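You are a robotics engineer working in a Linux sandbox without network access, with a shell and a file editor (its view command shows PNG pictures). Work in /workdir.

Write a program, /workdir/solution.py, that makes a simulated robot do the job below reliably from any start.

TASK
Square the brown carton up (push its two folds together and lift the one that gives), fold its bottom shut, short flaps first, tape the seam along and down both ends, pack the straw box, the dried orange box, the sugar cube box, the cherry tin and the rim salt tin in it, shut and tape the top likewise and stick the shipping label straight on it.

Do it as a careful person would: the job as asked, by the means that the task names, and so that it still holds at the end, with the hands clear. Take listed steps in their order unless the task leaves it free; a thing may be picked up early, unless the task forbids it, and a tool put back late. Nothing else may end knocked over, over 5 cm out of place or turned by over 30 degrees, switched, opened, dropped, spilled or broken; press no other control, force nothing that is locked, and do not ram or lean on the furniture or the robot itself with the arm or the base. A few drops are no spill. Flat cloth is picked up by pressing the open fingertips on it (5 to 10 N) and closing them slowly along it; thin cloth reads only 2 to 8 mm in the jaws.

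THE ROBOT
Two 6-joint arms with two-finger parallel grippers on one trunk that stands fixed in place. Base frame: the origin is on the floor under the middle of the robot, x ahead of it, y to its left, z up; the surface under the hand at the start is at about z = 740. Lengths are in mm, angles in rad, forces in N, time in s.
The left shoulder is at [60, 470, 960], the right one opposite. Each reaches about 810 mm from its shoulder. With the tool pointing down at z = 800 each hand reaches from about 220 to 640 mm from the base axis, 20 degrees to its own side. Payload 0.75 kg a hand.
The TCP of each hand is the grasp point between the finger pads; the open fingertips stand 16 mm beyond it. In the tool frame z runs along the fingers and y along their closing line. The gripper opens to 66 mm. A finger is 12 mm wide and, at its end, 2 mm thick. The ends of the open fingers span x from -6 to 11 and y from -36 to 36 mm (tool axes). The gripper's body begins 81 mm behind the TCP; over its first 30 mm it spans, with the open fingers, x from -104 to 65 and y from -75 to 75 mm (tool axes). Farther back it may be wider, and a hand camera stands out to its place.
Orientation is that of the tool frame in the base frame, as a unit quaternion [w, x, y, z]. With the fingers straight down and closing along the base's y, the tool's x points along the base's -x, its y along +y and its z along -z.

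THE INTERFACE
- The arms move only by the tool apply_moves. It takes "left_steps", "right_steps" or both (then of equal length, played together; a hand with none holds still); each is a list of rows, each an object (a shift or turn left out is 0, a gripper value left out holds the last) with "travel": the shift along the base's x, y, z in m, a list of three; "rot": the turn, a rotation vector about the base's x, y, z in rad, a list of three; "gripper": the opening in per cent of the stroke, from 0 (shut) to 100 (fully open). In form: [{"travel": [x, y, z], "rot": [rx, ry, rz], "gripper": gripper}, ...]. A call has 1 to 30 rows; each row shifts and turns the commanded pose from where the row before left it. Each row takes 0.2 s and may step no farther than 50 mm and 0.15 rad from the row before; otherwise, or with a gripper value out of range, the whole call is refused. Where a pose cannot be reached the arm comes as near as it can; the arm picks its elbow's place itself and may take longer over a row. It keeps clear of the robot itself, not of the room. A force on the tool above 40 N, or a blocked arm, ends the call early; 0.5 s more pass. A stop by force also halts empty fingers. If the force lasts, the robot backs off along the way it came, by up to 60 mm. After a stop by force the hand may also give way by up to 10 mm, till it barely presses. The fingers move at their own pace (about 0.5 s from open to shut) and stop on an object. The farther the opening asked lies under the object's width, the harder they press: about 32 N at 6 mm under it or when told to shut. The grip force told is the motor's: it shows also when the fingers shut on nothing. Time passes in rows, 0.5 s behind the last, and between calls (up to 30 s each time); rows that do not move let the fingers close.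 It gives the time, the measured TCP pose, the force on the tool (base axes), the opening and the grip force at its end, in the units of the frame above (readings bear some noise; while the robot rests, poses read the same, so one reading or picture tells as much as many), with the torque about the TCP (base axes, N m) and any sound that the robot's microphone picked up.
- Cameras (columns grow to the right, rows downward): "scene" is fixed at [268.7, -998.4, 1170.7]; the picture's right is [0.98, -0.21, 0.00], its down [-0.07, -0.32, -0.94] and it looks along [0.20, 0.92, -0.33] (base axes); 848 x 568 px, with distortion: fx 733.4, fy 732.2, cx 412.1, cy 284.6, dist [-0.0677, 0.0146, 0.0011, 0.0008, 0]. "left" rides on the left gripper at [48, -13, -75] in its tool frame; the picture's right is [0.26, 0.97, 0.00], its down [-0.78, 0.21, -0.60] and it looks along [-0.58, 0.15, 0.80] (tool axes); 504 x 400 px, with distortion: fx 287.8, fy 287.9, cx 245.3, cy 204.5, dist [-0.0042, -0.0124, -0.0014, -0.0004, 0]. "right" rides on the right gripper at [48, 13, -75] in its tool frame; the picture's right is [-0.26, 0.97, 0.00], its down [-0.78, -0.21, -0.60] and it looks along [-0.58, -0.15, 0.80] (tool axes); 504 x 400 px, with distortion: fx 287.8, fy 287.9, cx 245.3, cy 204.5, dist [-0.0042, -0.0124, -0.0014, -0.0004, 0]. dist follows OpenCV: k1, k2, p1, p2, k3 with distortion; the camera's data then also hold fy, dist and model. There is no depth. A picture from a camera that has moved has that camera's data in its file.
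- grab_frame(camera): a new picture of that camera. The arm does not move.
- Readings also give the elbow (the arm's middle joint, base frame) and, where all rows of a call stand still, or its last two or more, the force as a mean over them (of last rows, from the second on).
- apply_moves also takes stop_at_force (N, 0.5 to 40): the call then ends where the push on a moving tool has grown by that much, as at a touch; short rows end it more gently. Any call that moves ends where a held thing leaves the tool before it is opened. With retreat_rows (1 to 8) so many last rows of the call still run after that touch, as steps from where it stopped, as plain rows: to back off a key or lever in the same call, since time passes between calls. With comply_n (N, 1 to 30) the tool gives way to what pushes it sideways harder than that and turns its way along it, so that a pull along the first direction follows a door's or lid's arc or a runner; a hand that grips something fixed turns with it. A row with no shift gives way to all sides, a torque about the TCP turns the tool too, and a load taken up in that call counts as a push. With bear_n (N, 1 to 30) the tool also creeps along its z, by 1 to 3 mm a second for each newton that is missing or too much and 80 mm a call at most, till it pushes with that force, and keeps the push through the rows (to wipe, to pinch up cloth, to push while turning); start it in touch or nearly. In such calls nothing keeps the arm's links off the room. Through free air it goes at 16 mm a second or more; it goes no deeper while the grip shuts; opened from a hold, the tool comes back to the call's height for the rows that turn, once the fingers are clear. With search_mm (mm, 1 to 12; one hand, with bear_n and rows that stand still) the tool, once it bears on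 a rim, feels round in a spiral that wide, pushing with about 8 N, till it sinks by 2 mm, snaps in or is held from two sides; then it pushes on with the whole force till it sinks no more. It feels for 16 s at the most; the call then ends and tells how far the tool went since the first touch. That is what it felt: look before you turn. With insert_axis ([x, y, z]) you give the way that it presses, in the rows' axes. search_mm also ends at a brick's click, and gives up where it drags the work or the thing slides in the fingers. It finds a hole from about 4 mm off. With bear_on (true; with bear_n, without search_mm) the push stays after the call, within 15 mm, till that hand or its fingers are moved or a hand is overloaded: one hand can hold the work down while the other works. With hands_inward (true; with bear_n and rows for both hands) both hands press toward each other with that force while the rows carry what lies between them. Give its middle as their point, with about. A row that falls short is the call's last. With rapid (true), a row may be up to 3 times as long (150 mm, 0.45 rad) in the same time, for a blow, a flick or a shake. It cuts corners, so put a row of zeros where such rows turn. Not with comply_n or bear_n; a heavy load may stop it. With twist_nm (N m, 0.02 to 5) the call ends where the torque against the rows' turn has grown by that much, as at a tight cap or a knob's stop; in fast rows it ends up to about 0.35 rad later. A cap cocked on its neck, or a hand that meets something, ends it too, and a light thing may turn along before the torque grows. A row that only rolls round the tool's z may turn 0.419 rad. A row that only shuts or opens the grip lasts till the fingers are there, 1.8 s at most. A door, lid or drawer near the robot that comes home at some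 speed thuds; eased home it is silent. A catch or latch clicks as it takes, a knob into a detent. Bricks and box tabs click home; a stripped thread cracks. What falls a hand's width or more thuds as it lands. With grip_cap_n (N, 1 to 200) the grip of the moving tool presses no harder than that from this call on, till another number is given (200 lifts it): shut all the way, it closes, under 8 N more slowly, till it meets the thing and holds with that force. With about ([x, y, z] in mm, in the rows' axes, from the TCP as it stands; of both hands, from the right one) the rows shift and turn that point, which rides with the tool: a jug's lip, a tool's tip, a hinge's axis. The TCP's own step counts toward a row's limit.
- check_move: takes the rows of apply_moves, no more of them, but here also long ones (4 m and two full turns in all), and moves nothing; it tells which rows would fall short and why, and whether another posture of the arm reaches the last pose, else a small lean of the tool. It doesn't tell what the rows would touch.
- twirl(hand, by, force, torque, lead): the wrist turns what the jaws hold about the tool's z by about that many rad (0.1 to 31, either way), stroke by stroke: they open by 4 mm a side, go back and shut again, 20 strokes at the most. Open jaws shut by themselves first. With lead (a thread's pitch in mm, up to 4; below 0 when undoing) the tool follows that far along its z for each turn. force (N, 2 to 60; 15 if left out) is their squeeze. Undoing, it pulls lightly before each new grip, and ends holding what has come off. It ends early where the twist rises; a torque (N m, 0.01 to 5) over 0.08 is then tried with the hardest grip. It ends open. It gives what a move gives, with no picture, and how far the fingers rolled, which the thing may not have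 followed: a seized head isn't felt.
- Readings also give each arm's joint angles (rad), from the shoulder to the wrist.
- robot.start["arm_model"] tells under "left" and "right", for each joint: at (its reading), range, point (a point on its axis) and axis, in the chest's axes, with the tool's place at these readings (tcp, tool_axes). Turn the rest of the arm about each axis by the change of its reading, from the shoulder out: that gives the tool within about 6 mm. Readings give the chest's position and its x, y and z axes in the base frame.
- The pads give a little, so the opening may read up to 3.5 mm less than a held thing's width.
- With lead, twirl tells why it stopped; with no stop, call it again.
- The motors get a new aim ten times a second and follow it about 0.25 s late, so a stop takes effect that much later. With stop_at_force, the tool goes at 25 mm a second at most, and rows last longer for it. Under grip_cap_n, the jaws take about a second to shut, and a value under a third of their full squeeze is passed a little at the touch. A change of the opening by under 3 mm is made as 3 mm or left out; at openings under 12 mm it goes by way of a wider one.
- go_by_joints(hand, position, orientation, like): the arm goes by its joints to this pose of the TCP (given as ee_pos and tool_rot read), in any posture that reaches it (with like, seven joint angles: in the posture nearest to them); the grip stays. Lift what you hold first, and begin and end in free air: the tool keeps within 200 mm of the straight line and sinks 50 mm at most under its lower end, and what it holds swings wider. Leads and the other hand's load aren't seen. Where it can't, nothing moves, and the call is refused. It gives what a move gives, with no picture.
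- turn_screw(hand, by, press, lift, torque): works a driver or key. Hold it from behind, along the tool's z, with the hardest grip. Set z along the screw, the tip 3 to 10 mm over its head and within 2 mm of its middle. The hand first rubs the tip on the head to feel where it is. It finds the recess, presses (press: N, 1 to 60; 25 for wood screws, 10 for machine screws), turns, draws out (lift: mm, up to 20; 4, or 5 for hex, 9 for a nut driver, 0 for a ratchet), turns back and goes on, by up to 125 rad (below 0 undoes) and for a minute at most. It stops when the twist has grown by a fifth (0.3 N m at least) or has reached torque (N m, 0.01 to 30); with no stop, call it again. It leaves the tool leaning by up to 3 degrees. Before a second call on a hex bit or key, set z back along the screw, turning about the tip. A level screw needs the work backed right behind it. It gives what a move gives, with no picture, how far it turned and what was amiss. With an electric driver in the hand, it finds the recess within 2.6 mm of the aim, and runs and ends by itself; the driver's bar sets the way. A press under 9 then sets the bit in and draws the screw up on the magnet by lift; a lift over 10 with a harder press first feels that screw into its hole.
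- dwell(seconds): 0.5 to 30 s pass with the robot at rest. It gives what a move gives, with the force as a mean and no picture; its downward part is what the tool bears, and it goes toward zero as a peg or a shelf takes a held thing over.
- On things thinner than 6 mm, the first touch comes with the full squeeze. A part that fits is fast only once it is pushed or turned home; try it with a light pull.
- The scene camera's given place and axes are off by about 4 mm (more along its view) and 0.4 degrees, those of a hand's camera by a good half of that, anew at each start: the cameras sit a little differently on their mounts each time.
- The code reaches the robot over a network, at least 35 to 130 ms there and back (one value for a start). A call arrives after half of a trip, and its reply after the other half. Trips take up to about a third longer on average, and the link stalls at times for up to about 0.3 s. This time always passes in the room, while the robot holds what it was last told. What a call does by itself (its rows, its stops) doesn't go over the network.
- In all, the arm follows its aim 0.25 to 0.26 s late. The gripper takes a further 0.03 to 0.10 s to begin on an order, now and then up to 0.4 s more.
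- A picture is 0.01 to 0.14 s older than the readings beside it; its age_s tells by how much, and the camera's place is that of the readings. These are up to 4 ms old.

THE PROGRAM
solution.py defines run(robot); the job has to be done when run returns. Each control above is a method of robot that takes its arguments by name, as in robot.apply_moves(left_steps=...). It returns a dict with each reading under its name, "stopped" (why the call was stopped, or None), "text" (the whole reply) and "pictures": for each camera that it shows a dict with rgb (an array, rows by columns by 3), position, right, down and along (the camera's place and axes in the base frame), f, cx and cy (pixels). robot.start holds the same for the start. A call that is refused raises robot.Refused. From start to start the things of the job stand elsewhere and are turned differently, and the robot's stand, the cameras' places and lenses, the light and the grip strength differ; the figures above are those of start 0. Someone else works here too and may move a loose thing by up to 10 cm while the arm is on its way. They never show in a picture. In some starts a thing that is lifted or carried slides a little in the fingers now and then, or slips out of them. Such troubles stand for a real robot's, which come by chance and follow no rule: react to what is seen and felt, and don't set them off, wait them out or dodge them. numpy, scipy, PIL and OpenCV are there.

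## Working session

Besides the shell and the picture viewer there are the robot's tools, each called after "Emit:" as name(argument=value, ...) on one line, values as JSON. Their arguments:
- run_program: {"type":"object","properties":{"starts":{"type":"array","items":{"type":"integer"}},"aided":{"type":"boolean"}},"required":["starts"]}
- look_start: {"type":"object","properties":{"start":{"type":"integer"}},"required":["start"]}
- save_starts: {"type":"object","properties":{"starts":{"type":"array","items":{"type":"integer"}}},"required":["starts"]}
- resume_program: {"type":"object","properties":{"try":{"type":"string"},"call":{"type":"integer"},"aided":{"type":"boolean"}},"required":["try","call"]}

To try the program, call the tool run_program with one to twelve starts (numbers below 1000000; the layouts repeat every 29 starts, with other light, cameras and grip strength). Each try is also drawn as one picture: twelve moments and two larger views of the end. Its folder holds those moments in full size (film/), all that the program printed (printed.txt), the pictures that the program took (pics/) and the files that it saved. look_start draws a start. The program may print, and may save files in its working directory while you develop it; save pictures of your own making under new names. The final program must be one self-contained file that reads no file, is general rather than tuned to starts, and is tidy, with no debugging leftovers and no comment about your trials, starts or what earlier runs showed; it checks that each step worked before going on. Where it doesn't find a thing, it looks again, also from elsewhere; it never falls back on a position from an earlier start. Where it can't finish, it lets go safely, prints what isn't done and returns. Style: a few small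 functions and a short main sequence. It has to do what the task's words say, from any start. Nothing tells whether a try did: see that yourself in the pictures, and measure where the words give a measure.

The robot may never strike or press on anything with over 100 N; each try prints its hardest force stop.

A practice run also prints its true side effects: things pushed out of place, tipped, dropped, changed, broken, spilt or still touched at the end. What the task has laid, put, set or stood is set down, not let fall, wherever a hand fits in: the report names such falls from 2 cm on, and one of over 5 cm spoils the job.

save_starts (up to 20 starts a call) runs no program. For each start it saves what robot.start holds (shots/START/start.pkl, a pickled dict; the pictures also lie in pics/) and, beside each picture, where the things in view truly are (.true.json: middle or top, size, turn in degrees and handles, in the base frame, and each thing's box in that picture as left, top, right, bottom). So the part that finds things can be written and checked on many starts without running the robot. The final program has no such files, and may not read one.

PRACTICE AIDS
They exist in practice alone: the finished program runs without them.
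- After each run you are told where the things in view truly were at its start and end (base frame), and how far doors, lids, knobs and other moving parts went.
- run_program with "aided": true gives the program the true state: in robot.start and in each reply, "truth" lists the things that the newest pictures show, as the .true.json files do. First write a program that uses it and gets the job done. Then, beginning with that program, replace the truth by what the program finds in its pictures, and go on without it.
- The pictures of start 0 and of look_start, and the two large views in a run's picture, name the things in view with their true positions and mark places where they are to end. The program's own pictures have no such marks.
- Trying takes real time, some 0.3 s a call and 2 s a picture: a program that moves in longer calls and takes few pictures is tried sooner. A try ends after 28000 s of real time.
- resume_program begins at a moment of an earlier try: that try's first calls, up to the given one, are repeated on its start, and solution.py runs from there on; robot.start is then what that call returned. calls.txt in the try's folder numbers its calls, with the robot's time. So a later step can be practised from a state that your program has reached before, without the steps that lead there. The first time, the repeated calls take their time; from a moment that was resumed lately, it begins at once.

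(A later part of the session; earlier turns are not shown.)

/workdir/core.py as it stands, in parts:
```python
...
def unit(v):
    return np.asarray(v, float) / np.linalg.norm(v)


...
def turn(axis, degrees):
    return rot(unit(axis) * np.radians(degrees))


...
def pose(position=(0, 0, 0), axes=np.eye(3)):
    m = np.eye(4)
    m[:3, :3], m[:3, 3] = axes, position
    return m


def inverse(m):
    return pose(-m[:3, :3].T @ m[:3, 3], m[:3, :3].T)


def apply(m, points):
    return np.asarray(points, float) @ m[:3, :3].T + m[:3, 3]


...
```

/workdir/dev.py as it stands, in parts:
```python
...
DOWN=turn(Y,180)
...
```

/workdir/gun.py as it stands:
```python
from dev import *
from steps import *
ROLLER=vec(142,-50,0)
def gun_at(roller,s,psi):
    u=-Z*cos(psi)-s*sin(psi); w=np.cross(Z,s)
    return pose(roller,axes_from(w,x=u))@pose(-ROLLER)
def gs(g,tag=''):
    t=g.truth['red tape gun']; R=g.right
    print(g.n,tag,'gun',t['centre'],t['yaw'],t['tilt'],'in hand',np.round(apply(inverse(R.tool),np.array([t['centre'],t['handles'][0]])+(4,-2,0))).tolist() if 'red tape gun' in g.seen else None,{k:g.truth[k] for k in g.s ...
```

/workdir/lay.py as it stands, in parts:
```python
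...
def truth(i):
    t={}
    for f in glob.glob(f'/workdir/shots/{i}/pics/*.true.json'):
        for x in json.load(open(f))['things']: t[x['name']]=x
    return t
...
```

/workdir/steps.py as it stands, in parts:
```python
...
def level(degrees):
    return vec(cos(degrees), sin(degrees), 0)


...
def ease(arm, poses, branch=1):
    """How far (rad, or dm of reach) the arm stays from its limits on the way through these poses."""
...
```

```bash
cd /workdir && cat >> gun.py <<'E'
def held(g):
    T=g.truth['red tape gun']; p=apply(inverse(g.right.tool),np.array([T['centre'],T['handles'][0]])+(4,-2,0)); d=p[0]-p[1]
    beta=np.degrees(np.arctan2(d[2],d[0])); u=unit(d*(1,0,1))
    return inverse(pose((p[0][0],-17,p[0][2]),np.column_stack([u,-Y,np.cross(u,-Y)]))),beta
def dense(key,step=25):
    out=[key[0]]
    for a,b in zip(key,key[1:]):
        a,b=np.array(a,float),np.array(b,float); n=int(np.ceil(max(np.linalg.norm((b-a)[:2]),abs(b-a)[2]*3.3)/step))
        out+=[a+(b-a)*(i+1)/n for i in range(n)]
    return out
E
cat > t6.py <<'E'
from fake import *
from gun import *
R=Arm('right',-1)
key=[(-165,-55,-8),(-136,-55,-8),(-136,12,-8),(-110,12,5),(0,12,20),(124,12,45),(136,-50,50),(150,-55,15),(150,40,15)]
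for (x,y,h) in ((427,-51,57),(470,-50,57),(470,-100,57),(470,0,57),(470,-50,40),(470,-50,75),(500,-50,57),(400,30,57)):
 s=level(h+90); line=f'{x} {y:4d} {h}'
 for ztop in (930,846):
  c=vec(x,y,ztop); line+=' |'
  for beta in (-10,0,10,20,30,40,50):
    H=pose((-44,-17,-2),turn(Y,-beta)@DOWN@turn(Z,180))
    P=[gun_at(c+s*a+Z*z,s,psi)@H for a,z,psi in dense(key,8)]
    e=[ease(R,P,b) for b in(1,-1)]
    line+=f" {'+-'[np.argmax(e)]}{max(e):.2f}" if max(e)>-1 else '   .  '
 print(line)
E
python3 t6.py
```

```text
427  -51 57 | -0.53 -0.31 -0.07 +0.02 +0.30 +0.32   .   | -0.48 -0.54 -0.33 -0.05 +0.04 +0.32 +0.39
470  -50 57 | -0.49 -0.24 -0.06 +0.03 +0.25   .     .   | -0.37 -0.44 -0.25 -0.03 +0.06 +0.31   .  
470 -100 57 | -0.53 -0.26 -0.06 +-0.03 +0.22 +0.09   .   | -0.41 -0.47 -0.27 -0.09 +-0.00 +0.26 +0.16
470    0 57 | -0.43 -0.21 --0.01 +0.09 +0.09   .     .   | -0.33 -0.39 -0.23 --0.04 +0.13 +0.14   .  
470  -50 40 | -0.56 -0.29 -0.01 +0.08 +0.18   .     .   | -0.39 -0.41 -0.27 --0.02 +0.11 +0.03   .  
470  -50 75 | -0.05   .     .     .     .     .     .   |   .   -0.01   .     .     .     .     .  
500  -50 57 | -0.43 -0.20 -0.03 +0.03   .     .     .   | -0.28 -0.35 -0.21 -0.01 +0.07 +0.04   .  
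400   30 57 | -0.49 -0.27 --0.01 +0.09 +0.39 +0.10   .   | -0.44 -0.47 -0.24 --0.04 +0.13 +0.29   .  
```

```bash
cd /workdir; ls; wc -l core.py steps.py gun.py dev.py fake.py solution.py; cat core.py
```

```text
__pycache__
cal1.py
cal2.py
cal3.py
cal4.py
cal5.py
cal6.py
cal_006_start0.pkl
cal_006_start3.pkl
cols.py
comp.py
core.py
dev.py
ex.py
fake.py
ff.py
fing.py
g1.py
g2.py
gun.py
lay.py
lib.py
mont.py
pics
runs
sheet.py
shots
solution.py
sq2.py
start0
steps.py
t1.py
t2.py
t3.py
t4.py
t5.py
t6.py
v
vis.py
  625 core.py
  293 steps.py
   19 gun.py
   64 dev.py
   70 fake.py
   17 solution.py
 1088 total
import cv2
import numpy as np
from scipy.ndimage import map_coordinates
from scipy.optimize import least_squares
from scipy.spatial.transform import Rotation

X, Y, Z = np.eye(3)
TABLE = 740.0


class Failed(Exception):
    """A step that could not be done."""


# ---------------------------------------------------------------- geometry

def vec(*values):
    return np.array(values, float)


def unit(v):
    return np.asarray(v, float) / np.linalg.norm(v)


def rot(vector):
    return cv2.Rodrigues(np.asarray(vector, float))[0]


def turn(axis, degrees):
    return rot(unit(axis) * np.radians(degrees))


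def rotvec(matrix):
    return Rotation.from_matrix(matrix).as_rotvec()


def cos(degrees):
    return np.cos(np.radians(degrees))


def sin(degrees):
    return np.sin(np.radians(degrees))


def pose(position=(0, 0, 0), axes=np.eye(3)):
    m = np.eye(4)
    m[:3, :3], m[:3, 3] = axes, position
    return m


def inverse(m):
    return pose(-m[:3, :3].T @ m[:3, 3], m[:3, :3].T)


def apply(m, points):
    return np.asarray(points, float) @ m[:3, :3].T + m[:3, 3]


def shifted(m, by):
    return pose(m[:3, 3] + by, m[:3, :3])


def axes_from(z, x=None, y=None):
    """Axes with the given z and with x (or y) as near as may be to the one given."""
    z = unit(z)
    y = unit(np.cross(z, x)) if x is not None else unit(y - z * (z @ y))
    return np.column_stack([np.cross(y, z), y, z])


def between(a, b, t):
    return pose(a[:3, 3] + (b[:3, 3] - a[:3, 3]) * t, rot(rotvec(b[:3, :3] @ a[:3, :3].T) * t) @ a[:3, :3])


def gap(a, b):
    """Distance (mm) and angle (rad) between two poses."""
    return np.linalg.norm(a[:3, 3] - b[:3, 3]), np.linalg.norm(rotvec(b[:3, :3] @ a[:3, :3].T))


# ---------------------------------------------------------------- the arms

UPPER_ARM, FOREARM, HAND, CRANK = 305.94, 300.0, 199.7, 0.1974
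LOW = vec(-3.054, -1.815, 0.035, -3.054, -1.833, -3.054)
HIGH = vec(3.054, 1.222, 3.107, 3.054, 2.199, 3.054)
SOFTNESS = vec(0.33, 0.33, 0.25, 0.7, 0.4, 3.0)     # of the joints, in degrees per N m
STROKE = 66.0


class Arm:
    """Kinematics of one arm, the errors of its readings and what it was last told."""

    def __init__(self, name, side):
        self.name, self.side = name, side
        self.shoulder = vec(60, 470 * side, 960)
        self.camera = pose((48, -13 * side, -75), axes_from((-0.577, 0.154 * side, 0.802), x=(0.257 * side, 0.966, 0)))
        self.offset = np.zeros(6)       # true joint angles less the read ones
        self.mount = np.zeros(6)        # the camera's true place on the hand less the given one
        self.tip = np.zeros(3)          # the fingers' true place on the hand less the given one
        self.bias = np.zeros(6)         # learned part of how far the joints trail everywhere
        self.trim = np.zeros(6)         # and in the present posture
        self.slack = np.zeros(6)        # which way each joint last moved, -1 to 1
        self.load = np.zeros(3)         # the force that the tool is to exert
        self.adrift = False             # whether its command is known only roughly
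        self.read = self.q = self.aim = None

    def chain(self, q):
        """Tool pose, and a point on and the direction of each joint's axis."""
        base = rot(-self.side * q[0] * Z)
        elbow = self.shoulder + base @ rot(Y * (q[1] + CRANK)) @ Z * UPPER_ARM
        fore = base @ rot(Y * (q[1] + q[2]))
        wrist = elbow + fore[:, 2] * FOREARM
        rolled = fore @ rot(-self.side * q[3] * Z)
        tool = rolled @ rot(Y * q[4]) @ rot(-self.side * q[5] * Z)
        points = np.array([self.shoulder, self.shoulder, elbow, wrist, wrist, wrist])
        axes = np.array([-self.side * Z, base[:, 1], base[:, 1],
                         -self.side * fore[:, 2], rolled[:, 1], -self.side * tool[:, 2]])
        return pose(wrist + tool[:, 2] * HAND, tool), points, axes

    def nominal(self, q):
        return self.chain(q)[0]

    def forward(self, q):
        return self.nominal(q) @ pose(self.tip)

    def solutions(self, tool, margin=0.08):
        """The elbow-up joint angles that give this tool pose, within the joints' ranges."""
        w = apply(tool, -self.tip - Z * HAND) - self.shoulder
        d = np.linalg.norm(w)
        if not 120 < d < UPPER_ARM + FOREARM - 3:
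            return []
        heading, slope = np.arctan2(w[1], w[0]), np.arctan2(np.hypot(w[0], w[1]), w[2])
        upper = slope - np.arccos((UPPER_ARM ** 2 + d * d - FOREARM ** 2) / (2 * UPPER_ARM * d)) - CRANK
        fore = slope + np.arccos((FOREARM ** 2 + d * d - UPPER_ARM ** 2) / (2 * FOREARM * d))
        m = (rot(heading * Z) @ rot(fore * Y)).T @ tool[:3, :3]
        found = []
        for s in (1, -1):
            q = vec(-self.side * heading, upper, fore - upper, -self.side * np.arctan2(s * m[1, 2], s * m[0, 2]),
                    s * np.arccos(np.clip(m[2, 2], -1, 1)), -self.side * np.arctan2(s * m[2, 1], -s * m[2, 0]))
            if (q - self.offset > LOW + margin).all() and (q - self.offset < HIGH - margin).all():
                found.append(q)
        return found

    def solve(self, tool, near):
        found = self.solutions(tool)
        if not found:
            raise Failed(f"the {self.name} arm cannot reach {np.round(tool[:3, 3])}")
        return min(found, key=lambda q: np.abs(q - near).sum())

    def weight_torques(self, q):
        """Torque (N m) of the arm's own weight about the shoulder and the elbow."""
        tool, (shoulder, _, elbow, wrist, _, _), axes = self.chain(q)
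        ahead = np.cross(axes[1], Z) * 9.81e-3
        hand, fore = wrist + tool[:3, 2] * 75, (elbow + wrist) / 2
        return (ahead @ (0.56 * (elbow - shoulder) + 0.75 * (fore - shoulder) + hand - shoulder),
                ahead @ (0.75 * (fore - elbow) + hand - elbow))

    def true_joints(self, read):
        return read + self.offset + vec(0, np.radians(0.025) * (self.weight_torques(read)[0] - 6), 0, 0, 0, 0)

    def aim_for(self, q, slack):
        """The pose to command so that, after sag, friction and load, the joints truly stand at q."""
        shoulder, elbow = self.weight_torques(q)
        tool, points, axes = self.chain(q)
        wrist = axes @ np.cross(Z, tool[:3, 2])
        sag = vec(0, -0.18 * shoulder, -0.08 * elbow, -0.55 * wrist[3], -0.35 * wrist[4], 0)
        friction = vec(0.2, 0.44 + 0.08 * abs(shoulder), 0.45, 0.17, 0.21, 0.24)
        strain = SOFTNESS * (np.cross(axes, tool[:3, 3] - points) @ self.load) / 1000
        lead = np.radians(sag + friction * slack + strain) + self.bias + self.trim
        return self.nominal(2 * q - self.true_joints(q) + lead)

    @property
    def goal(self):
        """Where the tool is meant to be."""
        return self.forward(self.q)

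    @property
    def tool(self):
        """Where the tool truly is."""
        return self.forward(self.true_joints(self.read))


class Rig:
    """Both arms and the cameras, in true coordinates."""

    def __init__(self, robot):
        self.robot = robot
        self.left, self.right = self.arms = Arm("left", 1), Arm("right", -1)
        self.tones = {}
        self.take(robot.start)
        for arm in self.arms:
            self.jump(arm, parked(arm))

    def take(self, reply):
        if "left_ee_pos" in reply:
            self.reply = reply
            for arm in self.arms:
                arm.read = np.delete(reply[arm.name + "_joint angles"], 2).astype(float)
        return reply

    def call(self, control, **arguments):
        return self.take(getattr(self.robot, control)(**arguments))

    def jump(self, arm, q):
        """Go far by the robot's own planner, which also makes its command known."""
        arm.q, arm.slack, arm.trim = q, np.sign(q - arm.read), np.zeros(6)
        arm.aim, arm.adrift = arm.aim_for(q, arm.slack), False
        self.call("go_by_joints", hand=arm.name, position=arm.aim[:3, 3].tolist(), like=np.insert(q, 2, 0).tolist(),
                  orientation=np.roll(Rotation.from_matrix(arm.aim[:3, :3]).as_quat(), 1).tolist())

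    def resync(self, arm):
        arm.q, arm.slack, arm.trim, arm.load = arm.true_joints(arm.read), np.zeros(6), np.zeros(6), np.zeros(3)
        arm.aim, arm.adrift = arm.aim_for(arm.q, arm.slack), True

    def width(self, arm):
        return self.reply[arm.name + "_grip_width"]

    def force(self, arm):
        return np.array(self.reply[arm.name + "_force"], float)

    def look(self, arm=None):
        """A new picture from a hand's camera, or from the scene's."""
        name = arm.name if arm else "scene"
        view = View(self.call("grab_frame", camera=name)["pictures"][name], arm)
        self.tones.setdefault(name, view.balance(self.tones.get(name)))
        return view

    def play(self, tracks, grips=None, loads=None, **options):
        """Run through lists of joint angles, one row each, easing into the loads. True unless it was stopped."""
        count = max(len(track) for track in tracks.values())
        for first in range(0, count, 30):
            steps = {}
            for arm, track in tracks.items():
                rows = steps[arm.name + "_steps"] = []
                for i in range(first, min(first + 30, count)):
                    q = track[min(i, len(track) - 1)]
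                    arm.slack = np.clip(arm.slack + (q - arm.q) / 0.004, -1, 1)
                    arm.trim = arm.trim * np.exp(-np.abs(q - arm.q) / 0.1)
                    if loads and arm in loads:
                        arm.load = arm.load + (loads[arm] - arm.load) / (count - i)
                    aim = arm.aim_for(q, arm.slack)
                    distance, angle = gap(arm.aim, aim)
                    aim = between(arm.aim, aim, min(1, 49.5 / max(distance, 1), 0.149 / max(angle, 0.01)))
                    rows.append({"travel": ((aim[:3, 3] - arm.aim[:3, 3]) / 1000).tolist(),
                                 "rot": rotvec(aim[:3, :3] @ arm.aim[:3, :3].T).tolist()})
                    if grips and arm in grips:
                        rows[-1]["gripper"] = float(np.clip(100 * grips[arm] / STROKE, 0, 100))
                    arm.q, arm.aim = q, aim
            reply = self.call("apply_moves", **steps, **options)
            if reply["stopped"] or "out of reach" in reply["text"]:
                for arm in tracks:
                    self.resync(arm)
                return False
        return True

    def move(self, ways, speed=120, grips=None, **options):
        """Move the tools in straight lines through their lists of poses, in step with each other."""
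        tracks = {arm: [arm.q] for arm in ways}
        for poses in zip(*ways.values()):
            starts = [arm.forward(tracks[arm][-1]) for arm in ways]
            longest = max(max(d, 330 * a) for d, a in map(gap, starts, poses))
            count = max(1, int(np.ceil(longest / (0.2 * speed))))
            for arm, start, end in zip(ways, starts, poses):
                for i in range(count):
                    tracks[arm].append(arm.solve(between(start, end, (i + 1) / count), tracks[arm][-1]))
        return self.play({arm: track[1:] for arm, track in tracks.items()}, grips, **options)

    def go(self, arm, *poses, grip=None, **options):
        return self.move({arm: poses}, grips=None if grip is None else {arm: grip}, **options)

    def swing(self, targets, grips=None, speed=190):
        """Move to the given joint angles through joint space."""
        tracks = {}
        for arm, q in targets.items():
            if arm.adrift or q[4] * arm.q[4] < 0.03:
                self.jump(arm, q)
            fine = [arm.forward(arm.q + (q - arm.q) * t) for t in np.linspace(0, 1, 13)]
            longest = 12 * max(max(d, 330 * a) for d, a in map(gap, fine, fine[1:]))
            count = int(max(longest, 200 * np.abs(q - arm.q).max()) / (0.2 * speed)) + 1
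            tracks[arm] = [arm.q + (q - arm.q) * (i + 1) / count for i in range(count)]
        return self.play(tracks, grips)

    def grip(self, arm, width, **options):
        return self.play({arm: [arm.q]}, {arm: width}, **options)

    def bear(self, loads, rows=4):
        """Where the tools stand, come to exert these forces."""
        return self.play({arm: [arm.q] * rows for arm in loads}, loads=loads)

    def settle(self, *arms, within=1.2):
        """In free air, take out what the joints still trail."""
        for _ in range(3):
            late = [arm for arm in arms if gap(arm.tool, arm.goal)[0] > within]
            if not late:
                return
            for arm in late:
                error = arm.q - arm.true_joints(arm.read)
                off = np.abs(error) > 0.0015
                arm.bias = arm.bias + 0.1 * error
                arm.trim = arm.trim + off * np.where(error * arm.slack > 0, 0.8, 0.4) * error
                arm.slack = np.where(off, np.sign(error), arm.slack)
            self.play({arm: [arm.q] for arm in late})


# ---------------------------------------------------------------- pictures

CARD_WARMTH = 0.35      # log(red / blue) of the carton, above the table's


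class View:
    """A picture, with the true place of the camera that took it."""

    def __init__(self, picture, arm=None):
        self.rgb, self.arm = picture["rgb"], arm
        self.matrix = np.array([[picture["f"], 0, picture["cx"]], [0, picture["fy"], picture["cy"]], [0, 0, 1]])
        self.dist = np.array(picture["dist"], float)
        self.pose = pose(picture["position"], axes_from(picture["along"], x=picture["right"]))
        if arm:
            self.read = arm.read
            self.on_hand = inverse(arm.nominal(arm.read)) @ self.pose
            self.place()
        smooth = cv2.GaussianBlur(self.rgb.astype(np.float32), (0, 0), 0.7) + 4
        red, green, blue = np.log(smooth).transpose(2, 0, 1)
        self.warm, self.green, self.bright = red - blue, green - (red + blue) / 2, smooth.max(2)

    def place(self):
        """Work out a hand camera's true pose from what is known of its arm's errors."""
        arm = self.arm
        self.mounted = pose(self.on_hand[:3, 3] + arm.mount[:3], rot(arm.mount[3:]) @ self.on_hand[:3, :3])
        self.tool = arm.forward(arm.true_joints(self.read))
        self.pose = self.tool @ self.mounted

    def balance(self, tone=None):
        """Make the colours relative to the table's; without a guess at its tone, find it beside the carton's."""
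        grid = np.stack(np.meshgrid(np.arange(280, 660, 5.0), np.arange(-480, 520, 5.0), [TABLE]), -1).reshape(-1, 3)
        warm, green, bright = (self.sample(image, grid) for image in (self.warm, self.green, self.bright))
        lit = (bright > 60) & (np.abs(green) < 0.13)
        if tone is None:
            levels = np.arange(-0.2, 1.0, 0.01)
            table, card = ((np.abs(warm[lit, None] - levels - d) < 0.05).sum(0) for d in (0, CARD_WARMTH))
            tone = vec(levels[np.argmax(table * (card + 0.1 * lit.sum()))], 0.02)
        table = lit & (np.abs(warm - tone[0]) < 0.09)
        if table.sum() > 150:
            tone = vec(np.median(warm[table]), np.median(green[table]))
        self.warm, self.green = self.warm - tone[0], self.green - tone[1]
        return tone

    def cardboard(self):
        """How much each pixel looks like the carton, and how much like the table."""
        plain = ramp(np.abs(self.green - 0.01), 0.17, 0.1)
        warm = ramp(self.warm, 0.02, CARD_WARMTH - 0.02)
        return (warm * plain * ramp(self.warm, 0.72, 0.58) * ramp(self.bright, 28, 42),
                (1 - warm) * ramp(self.bright, 45, 60))

    def project(self, points, camera=None):
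        camera = self.pose if camera is None else camera
        c = (np.asarray(points, float) - camera[:3, 3]) @ camera[:3, :3]
        depth = np.maximum(c[..., 2], 5)
        x, y = c[..., 0] / depth, c[..., 1] / depth
        k1, k2, p1, p2, k3 = self.dist
        r2 = np.minimum(x * x + y * y, 1.6)
        scale = 1 + r2 * (k1 + r2 * (k2 + r2 * k3))
        u = x * scale + 2 * p1 * x * y + p2 * (r2 + 2 * x * x)
        v = y * scale + p1 * (r2 + 2 * y * y) + 2 * p2 * x * y
        return np.stack([u, v], -1) * self.matrix[[0, 1], [0, 1]] + self.matrix[:2, 2]

    def sample(self, image, points, outside=0):
        uv = self.project(points)
        return map_coordinates(image, [uv[..., 1], uv[..., 0]], order=1, cval=outside)

    def on_level(self, pixels, z):
        flat = cv2.undistortPoints(np.asarray(pixels, float).reshape(-1, 1, 2), self.matrix, self.dist).reshape(-1, 2)
        rays = np.c_[flat, np.ones(len(flat))] @ self.pose[:3, :3].T
        return self.pose[:3, 3] + rays * ((z - self.pose[2, 3]) / rays[:, 2:])


# ---------------------------------------------------------------- fitting shapes to pictures

CUBE = np.array([[i, j, k] for i in (-0.5, 0.5) for j in (-0.5, 0.5) for k in (-0.5, 0.5)])


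def block(centre, size, axes=np.eye(3)):
    return np.asarray(centre, float) + (CUBE * size) @ axes.T


def ramp(image, low, high):
    return np.clip((image - low) / (high - low), 0, 1)


def hulls(view, parts, camera=None):
    """The picture of convex parts: their corners' pixels, the order round each, and the mask of all."""
    pixels = view.project(parts, camera)
    rings = [cv2.convexHull(p.astype(np.float32), returnPoints=False)[:, 0] for p in pixels]
    mask = np.zeros(view.bright.shape, np.uint8)
    for p, ring in zip(pixels, rings):
        cv2.fillConvexPoly(mask, np.round(p[ring] * 8).astype(np.int32), 1, shift=3)
    return pixels, rings, cv2.morphologyEx(mask, cv2.MORPH_CLOSE, np.ones((5, 5), np.uint8))


def spots(parts, marks):
    """Points on edges, each given as part, corner, next corner and share of the way."""
    part, first, second = marks[:, :3].astype(int).T
    return parts[part, first] * (1 - marks[:, 3:]) + parts[part, second] * marks[:, 3:]


def outline(view, parts, camera=None, spacing=6):
    """Marks along the parts' common outline, with their pixels and outward normals."""
    pixels, rings, mask = hulls(view, parts, camera)
    marks, normals = [(0, 0, 0, 0)], [(0, 0)]
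    for part, (p, ring) in enumerate(zip(pixels, rings)):
        for i, j in zip(ring, np.roll(ring, -1)):
            edge = p[j] - p[i]
            length = np.linalg.norm(edge)
            if 0.5 * spacing < length < 2000:
                normal = vec(edge[1], -edge[0]) / length
                count = max(1, int(length / spacing))
                marks += [(part, i, j, (k + 0.5) / count) for k in range(count)]
                normals += [normal * np.sign(normal @ (p[i] - p.mean(0)))] * count
    marks, normals = np.array(marks, float)[1:], np.array(normals, float)[1:]
    at = view.project(spots(parts, marks), camera)
    beyond = at + 2 * normals
    keep = map_coordinates(mask, [beyond[:, 1], beyond[:, 0]], order=0, cval=1) == 0
    return marks[keep], at[keep], normals[keep]


def find_steps(inside, outside, at, normals, reach):
    """Along each normal, the pixel where 'inside' gives way to 'outside', and whether there is one."""
    along = np.arange(-reach - 3, reach + 3.1, 0.5)
    line = at[:, None] + normals[:, None] * along[None, :, None]
    ins, outs = (map_coordinates(image, [line[..., 1], line[..., 0]], order=1) for image in (inside, outside))
    ins, outs = (np.lib.stride_tricks.sliding_window_view(a, 13, axis=1) for a in (ins, outs))
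    score = ins[..., :5].mean(2) * outs[..., 8:].mean(2)
    best = np.argmax(score * (1 - 0.2 * np.abs(along[6:-6]) / reach), 1)
    rows = np.arange(len(at))
    share = ins[rows, best] / (ins[rows, best] + outs[rows, best] + 1e-3)
    return score[rows, best] > 0.5, at + normals * (along[best + 6] + (share.sum(1) - 6.5) / 2)[:, None]


def fit(views, build, start, sigma, reaches, colours, spacing=6):
    """Adjust the numbers of a shape, build(numbers), until its outline lies on the pictures' edges.

    Returns the numbers and the share of the outline's visible marks that found their edge."""
    numbers, images = np.array(start, float), [colours(view) for view in views]
    for reach in reaches:
        parts, matches, seen = build(numbers), [], 0
        for view, (inside, outside) in zip(views, images):
            marks, at, normals = outline(view, parts, spacing=spacing)
            if len(marks):
                found, edge = find_steps(inside, outside, at, normals, reach)
                matches.append((view, marks[found], edge[found], normals[found]))
                seen += (map_coordinates(inside + outside, [at[:, 1], at[:, 0]], order=0) > 0.5).sum()

        def misses(x):
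            shape = build(x)
            return np.concatenate([((view.project(spots(shape, marks)) - edge) * normals).sum(1)
                                   for view, marks, edge, normals in matches] + [(x - start) / sigma])

        numbers = least_squares(misses, numbers, loss="soft_l1", f_scale=max(0.5, reach / 8),
                                x_scale=sigma, max_nfev=8).x
    return numbers, (np.abs(misses(numbers)[:-len(numbers)]) < 1.5).sum() / max(seen, 25)


# ---------------------------------------------------------------- the carton's shape

LENGTH, WIDTH, BOARD, FLAP = 240.0, 170.0, 3.6, 86.0
HINGE_HEIGHTS = 51.0, 47.0      # of the long and the short flaps, from the walls' middle


def carton_parts(square, bottom=(0, 0, 0, 0), top=(0, 0, 0, 0)):
    """Walls and flaps round the carton's middle: x along it, y across it, z to its top.

    square is the angle at the folds; the flaps' angles go front, right, back, left, and 90 is shut."""
    across = vec(-cos(square), sin(square), 0) * WIDTH / 2
    corners = [X * LENGTH / 2 - across, -X * LENGTH / 2 - across, -X * LENGTH / 2 + across, X * LENGTH / 2 + across]
    parts = []
    for i in range(4):
        first, second = corners[i], corners[(i + 1) % 4]
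        span, along, height = np.linalg.norm(second - first), unit(second - first), HINGE_HEIGHTS[i % 2]
        inward = vec(along[1], -along[0], 0)
        middle = (first + second - inward * BOARD) / 2
        parts.append(block(middle, (span, BOARD, 2 * height), np.column_stack([along, inward, Z])))
        for end, angle in ((-Z, bottom[i]), (Z, top[i])):
            out, face = end * cos(angle) + inward * sin(angle), inward * cos(angle) - end * sin(angle)
            parts.append(block(middle + end * height + out * FLAP / 2, (span - 4, BOARD, FLAP),
                               np.column_stack([along, face, out])))
    return np.array(parts)


def on_table(x, y, heading, z=0):
    return pose((x, y, TABLE + z), turn(Z, heading))


LYING = np.column_stack([Y, Z, X])      # the carton on its front wall, its top away from the robot
FLAT = apply(pose(Z * (BOARD + WIDTH / 2 * sin(2)), LYING), carton_parts(2))
FINGERTIPS = np.array([[(x, side * (STROKE / 2 + y), z)
                        for z, xs, ys in ((16, (-1.2, 8.6), (0, 1.5)), (-6, (-7, 12.9), (1, 11.7)))
                        for x in xs for y in ys] for side in (1, -1)])


# ---------------------------------------------------------------- finding the flat carton, and calibrating on it

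def find_flat_carton(views):
    """x, y and heading of the rectangle that holds the most cardboard, with the least round it."""
    xs, ys = np.arange(60, 900, 5.0), np.arange(-520, 560, 5.0)
    grid = np.stack([*np.meshgrid(xs, ys, indexing="ij"), np.full((len(xs), len(ys)), TABLE + 10)], -1)
    evidence = np.clip(sum(view.sample(np.subtract(*view.cardboard()), grid) for view in views), -1, 1)
    patch = np.stack([*np.meshgrid(*[np.arange(-280, 281, 5.0)] * 2, indexing="ij"), np.zeros((113, 113))], -1)
    best = (0, None)
    for heading in range(-45, 46, 3):
        local = np.abs(patch @ turn(Z, heading))
        beyond = np.maximum(local[..., 0] - HINGE_HEIGHTS[0] - FLAP, local[..., 1] - (LENGTH + WIDTH) / 2)
        kernel = (beyond < 0) - 1.0 * ((beyond >= 0) & (beyond < 30))
        score = cv2.filter2D(evidence, -1, kernel / (beyond < 0).sum(), borderType=cv2.BORDER_CONSTANT)
        i, j = np.unravel_index(score.argmax(), score.shape)
        best = max(best, (score[i, j], (xs[i], ys[j], heading)), key=lambda entry: entry[0])
    return np.array(best[1]) if best[0] > 0.6 else None


def fit_fingers(arm, views):
    """Find the camera's place on the hand from where the open fingertips show."""
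    for reach in (18, 8, 4, 3):
        matches = []
        for view in views:
            view.place()
            marks, at, normals = outline(view, FINGERTIPS, view.mounted, spacing=4)
            light = ramp(view.bright / np.percentile(view.bright[:150], 70), 0.35, 0.8)
            found, edge = find_steps(1 - light, light, at, normals, reach)
            found &= spots(FINGERTIPS, marks)[:, 2] > -4
            matches.append((view, spots(FINGERTIPS, marks[found]), edge[found], normals[found]))

        def misses(x):
            return np.concatenate([((view.project(points, shifted(view.mounted, x - arm.mount[:3])) - edge) * normals)
                                   .sum(1) for view, points, edge, normals in matches] + [x / 2.5])

        arm.mount[:3] = least_squares(misses, arm.mount[:3], loss="soft_l1", f_scale=0.5).x


def fit_arms(arms, views, place):
    """Find the errors of the arms' readings, and the flat carton's place, from pictures of it."""
    spread = np.r_[np.radians([1, 0.7, 0.7, 2, 2, 2, 0.25, 0.25, 0.25]), 1.5, 1.5, 1.5]
    sigma, start = np.r_[100, 100, 20, spread, spread], np.r_[place, np.zeros(24)]
    numbers, images = start, [view.cardboard() for view in views]

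    def adopt(x):
        for arm, errors in zip(arms, x[3:].reshape(2, -1)):
            arm.offset, arm.mount[3:], arm.tip = np.split(errors, (6, 9))
        for view in views:
            view.place()
        return apply(on_table(*x[:3]), FLAT)

    for reach in (36, 24, 12, 6, 3, 3):
        parts, matches = adopt(numbers), []
        for view, (inside, outside) in zip(views, images):
            marks, at, normals = outline(view, parts, spacing=9)
            found, edge = find_steps(inside, outside, at, normals, reach)
            matches.append((view, marks[found], edge[found], normals[found]))

        def misses(x):
            shape = adopt(x)
            return np.concatenate([((view.project(spots(shape, marks)) - edge) * normals).sum(1)
                                   for view, marks, edge, normals in matches] + [2 * (x - start) / sigma])

        numbers = least_squares(misses, numbers, loss="soft_l1", f_scale=max(0.5, reach / 8),
                                x_scale=sigma, max_nfev=5).x
    left = np.abs(misses(numbers)[:-len(numbers)])
    return numbers[:3], (left < 1.5).sum() / len(views)


DOWN = turn(Y, 180)


def viewpoint(arm, eye, target, down):
    """The tool pose that puts the camera at eye, with target above the picture's middle."""
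    axes = axes_from(np.subtract(target, eye), y=np.asarray(down, float)) @ turn(X, -10)
    return pose(eye, axes) @ inverse(arm.camera)


def parked(arm):
    return arm.solve(pose((290, 440 * arm.side, 1100), turn(Z, -20 * arm.side) @ DOWN), vec(0, 0, 1.5, 0, 1.5, 0))


def park(rig, *arms):
    rig.swing({arm: parked(arm) for arm in arms}, {arm: STROKE for arm in arms})


def varied_postures(arm, target, count):
    """Joint angles that show the target to the arm's camera and differ as much as may be."""
    chance, found = np.random.default_rng(0), []
    for _ in range(1500):
        eye = chance.uniform((220, -60, 1040), (480, 430, 1260)) * (1, arm.side, 1)
        tool = viewpoint(arm, eye, target, turn(Z, chance.uniform(-180, 180)) @ X)
        if tool[2, 3] > 980 and tool[0, 3] < 500 and tool[2, 2] < -0.3:
            found += [q for q in arm.solutions(tool, 0.35) if q[4] > 0.35 and abs(q[3]) < 1.5 and abs(q[5]) < 2]
    found, chosen = np.array(found), [parked(arm)]
    for _ in range(count):
        apart = np.linalg.norm((found[:, None] - np.array(chosen)) * (3, 3, 2, 1, 1, 0.7), axis=2).min(1)
        chosen.append(found[apart.argmax()])
    return sorted(chosen[1:], key=lambda q: q[5])


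def survey(rig):
    """Find the flat carton and calibrate both arms on it. Returns its x, y and heading, and the pictures."""
    views, place = [], None
    for across in (0, 150, -150):
        for arm in rig.arms:
            tool = viewpoint(arm, (330, 170 * arm.side + across, 1230), (440, across, TABLE), X)
            for q in arm.solutions(tool)[:1]:
                rig.swing({arm: q})
                views.append(rig.look(arm))
                park(rig, arm)
        place = find_flat_carton(views)
        if place is not None:
            break
    else:
        raise Failed("the flat carton was not found")
    for arm in rig.arms:
        for q in varied_postures(arm, vec(*place[:2], TABLE), 8):
            rig.swing({arm: q})
            views.append(rig.look(arm))
        park(rig, arm)
        fit_fingers(arm, [view for view in views if view.arm is arm])
    place, matched = fit_arms(rig.arms, views, place)
    if matched < 35:
        raise Failed("the arms could not be calibrated on the carton")
    for arm in rig.arms:
        arm.q = arm.true_joints(arm.q)
    return place, views
```

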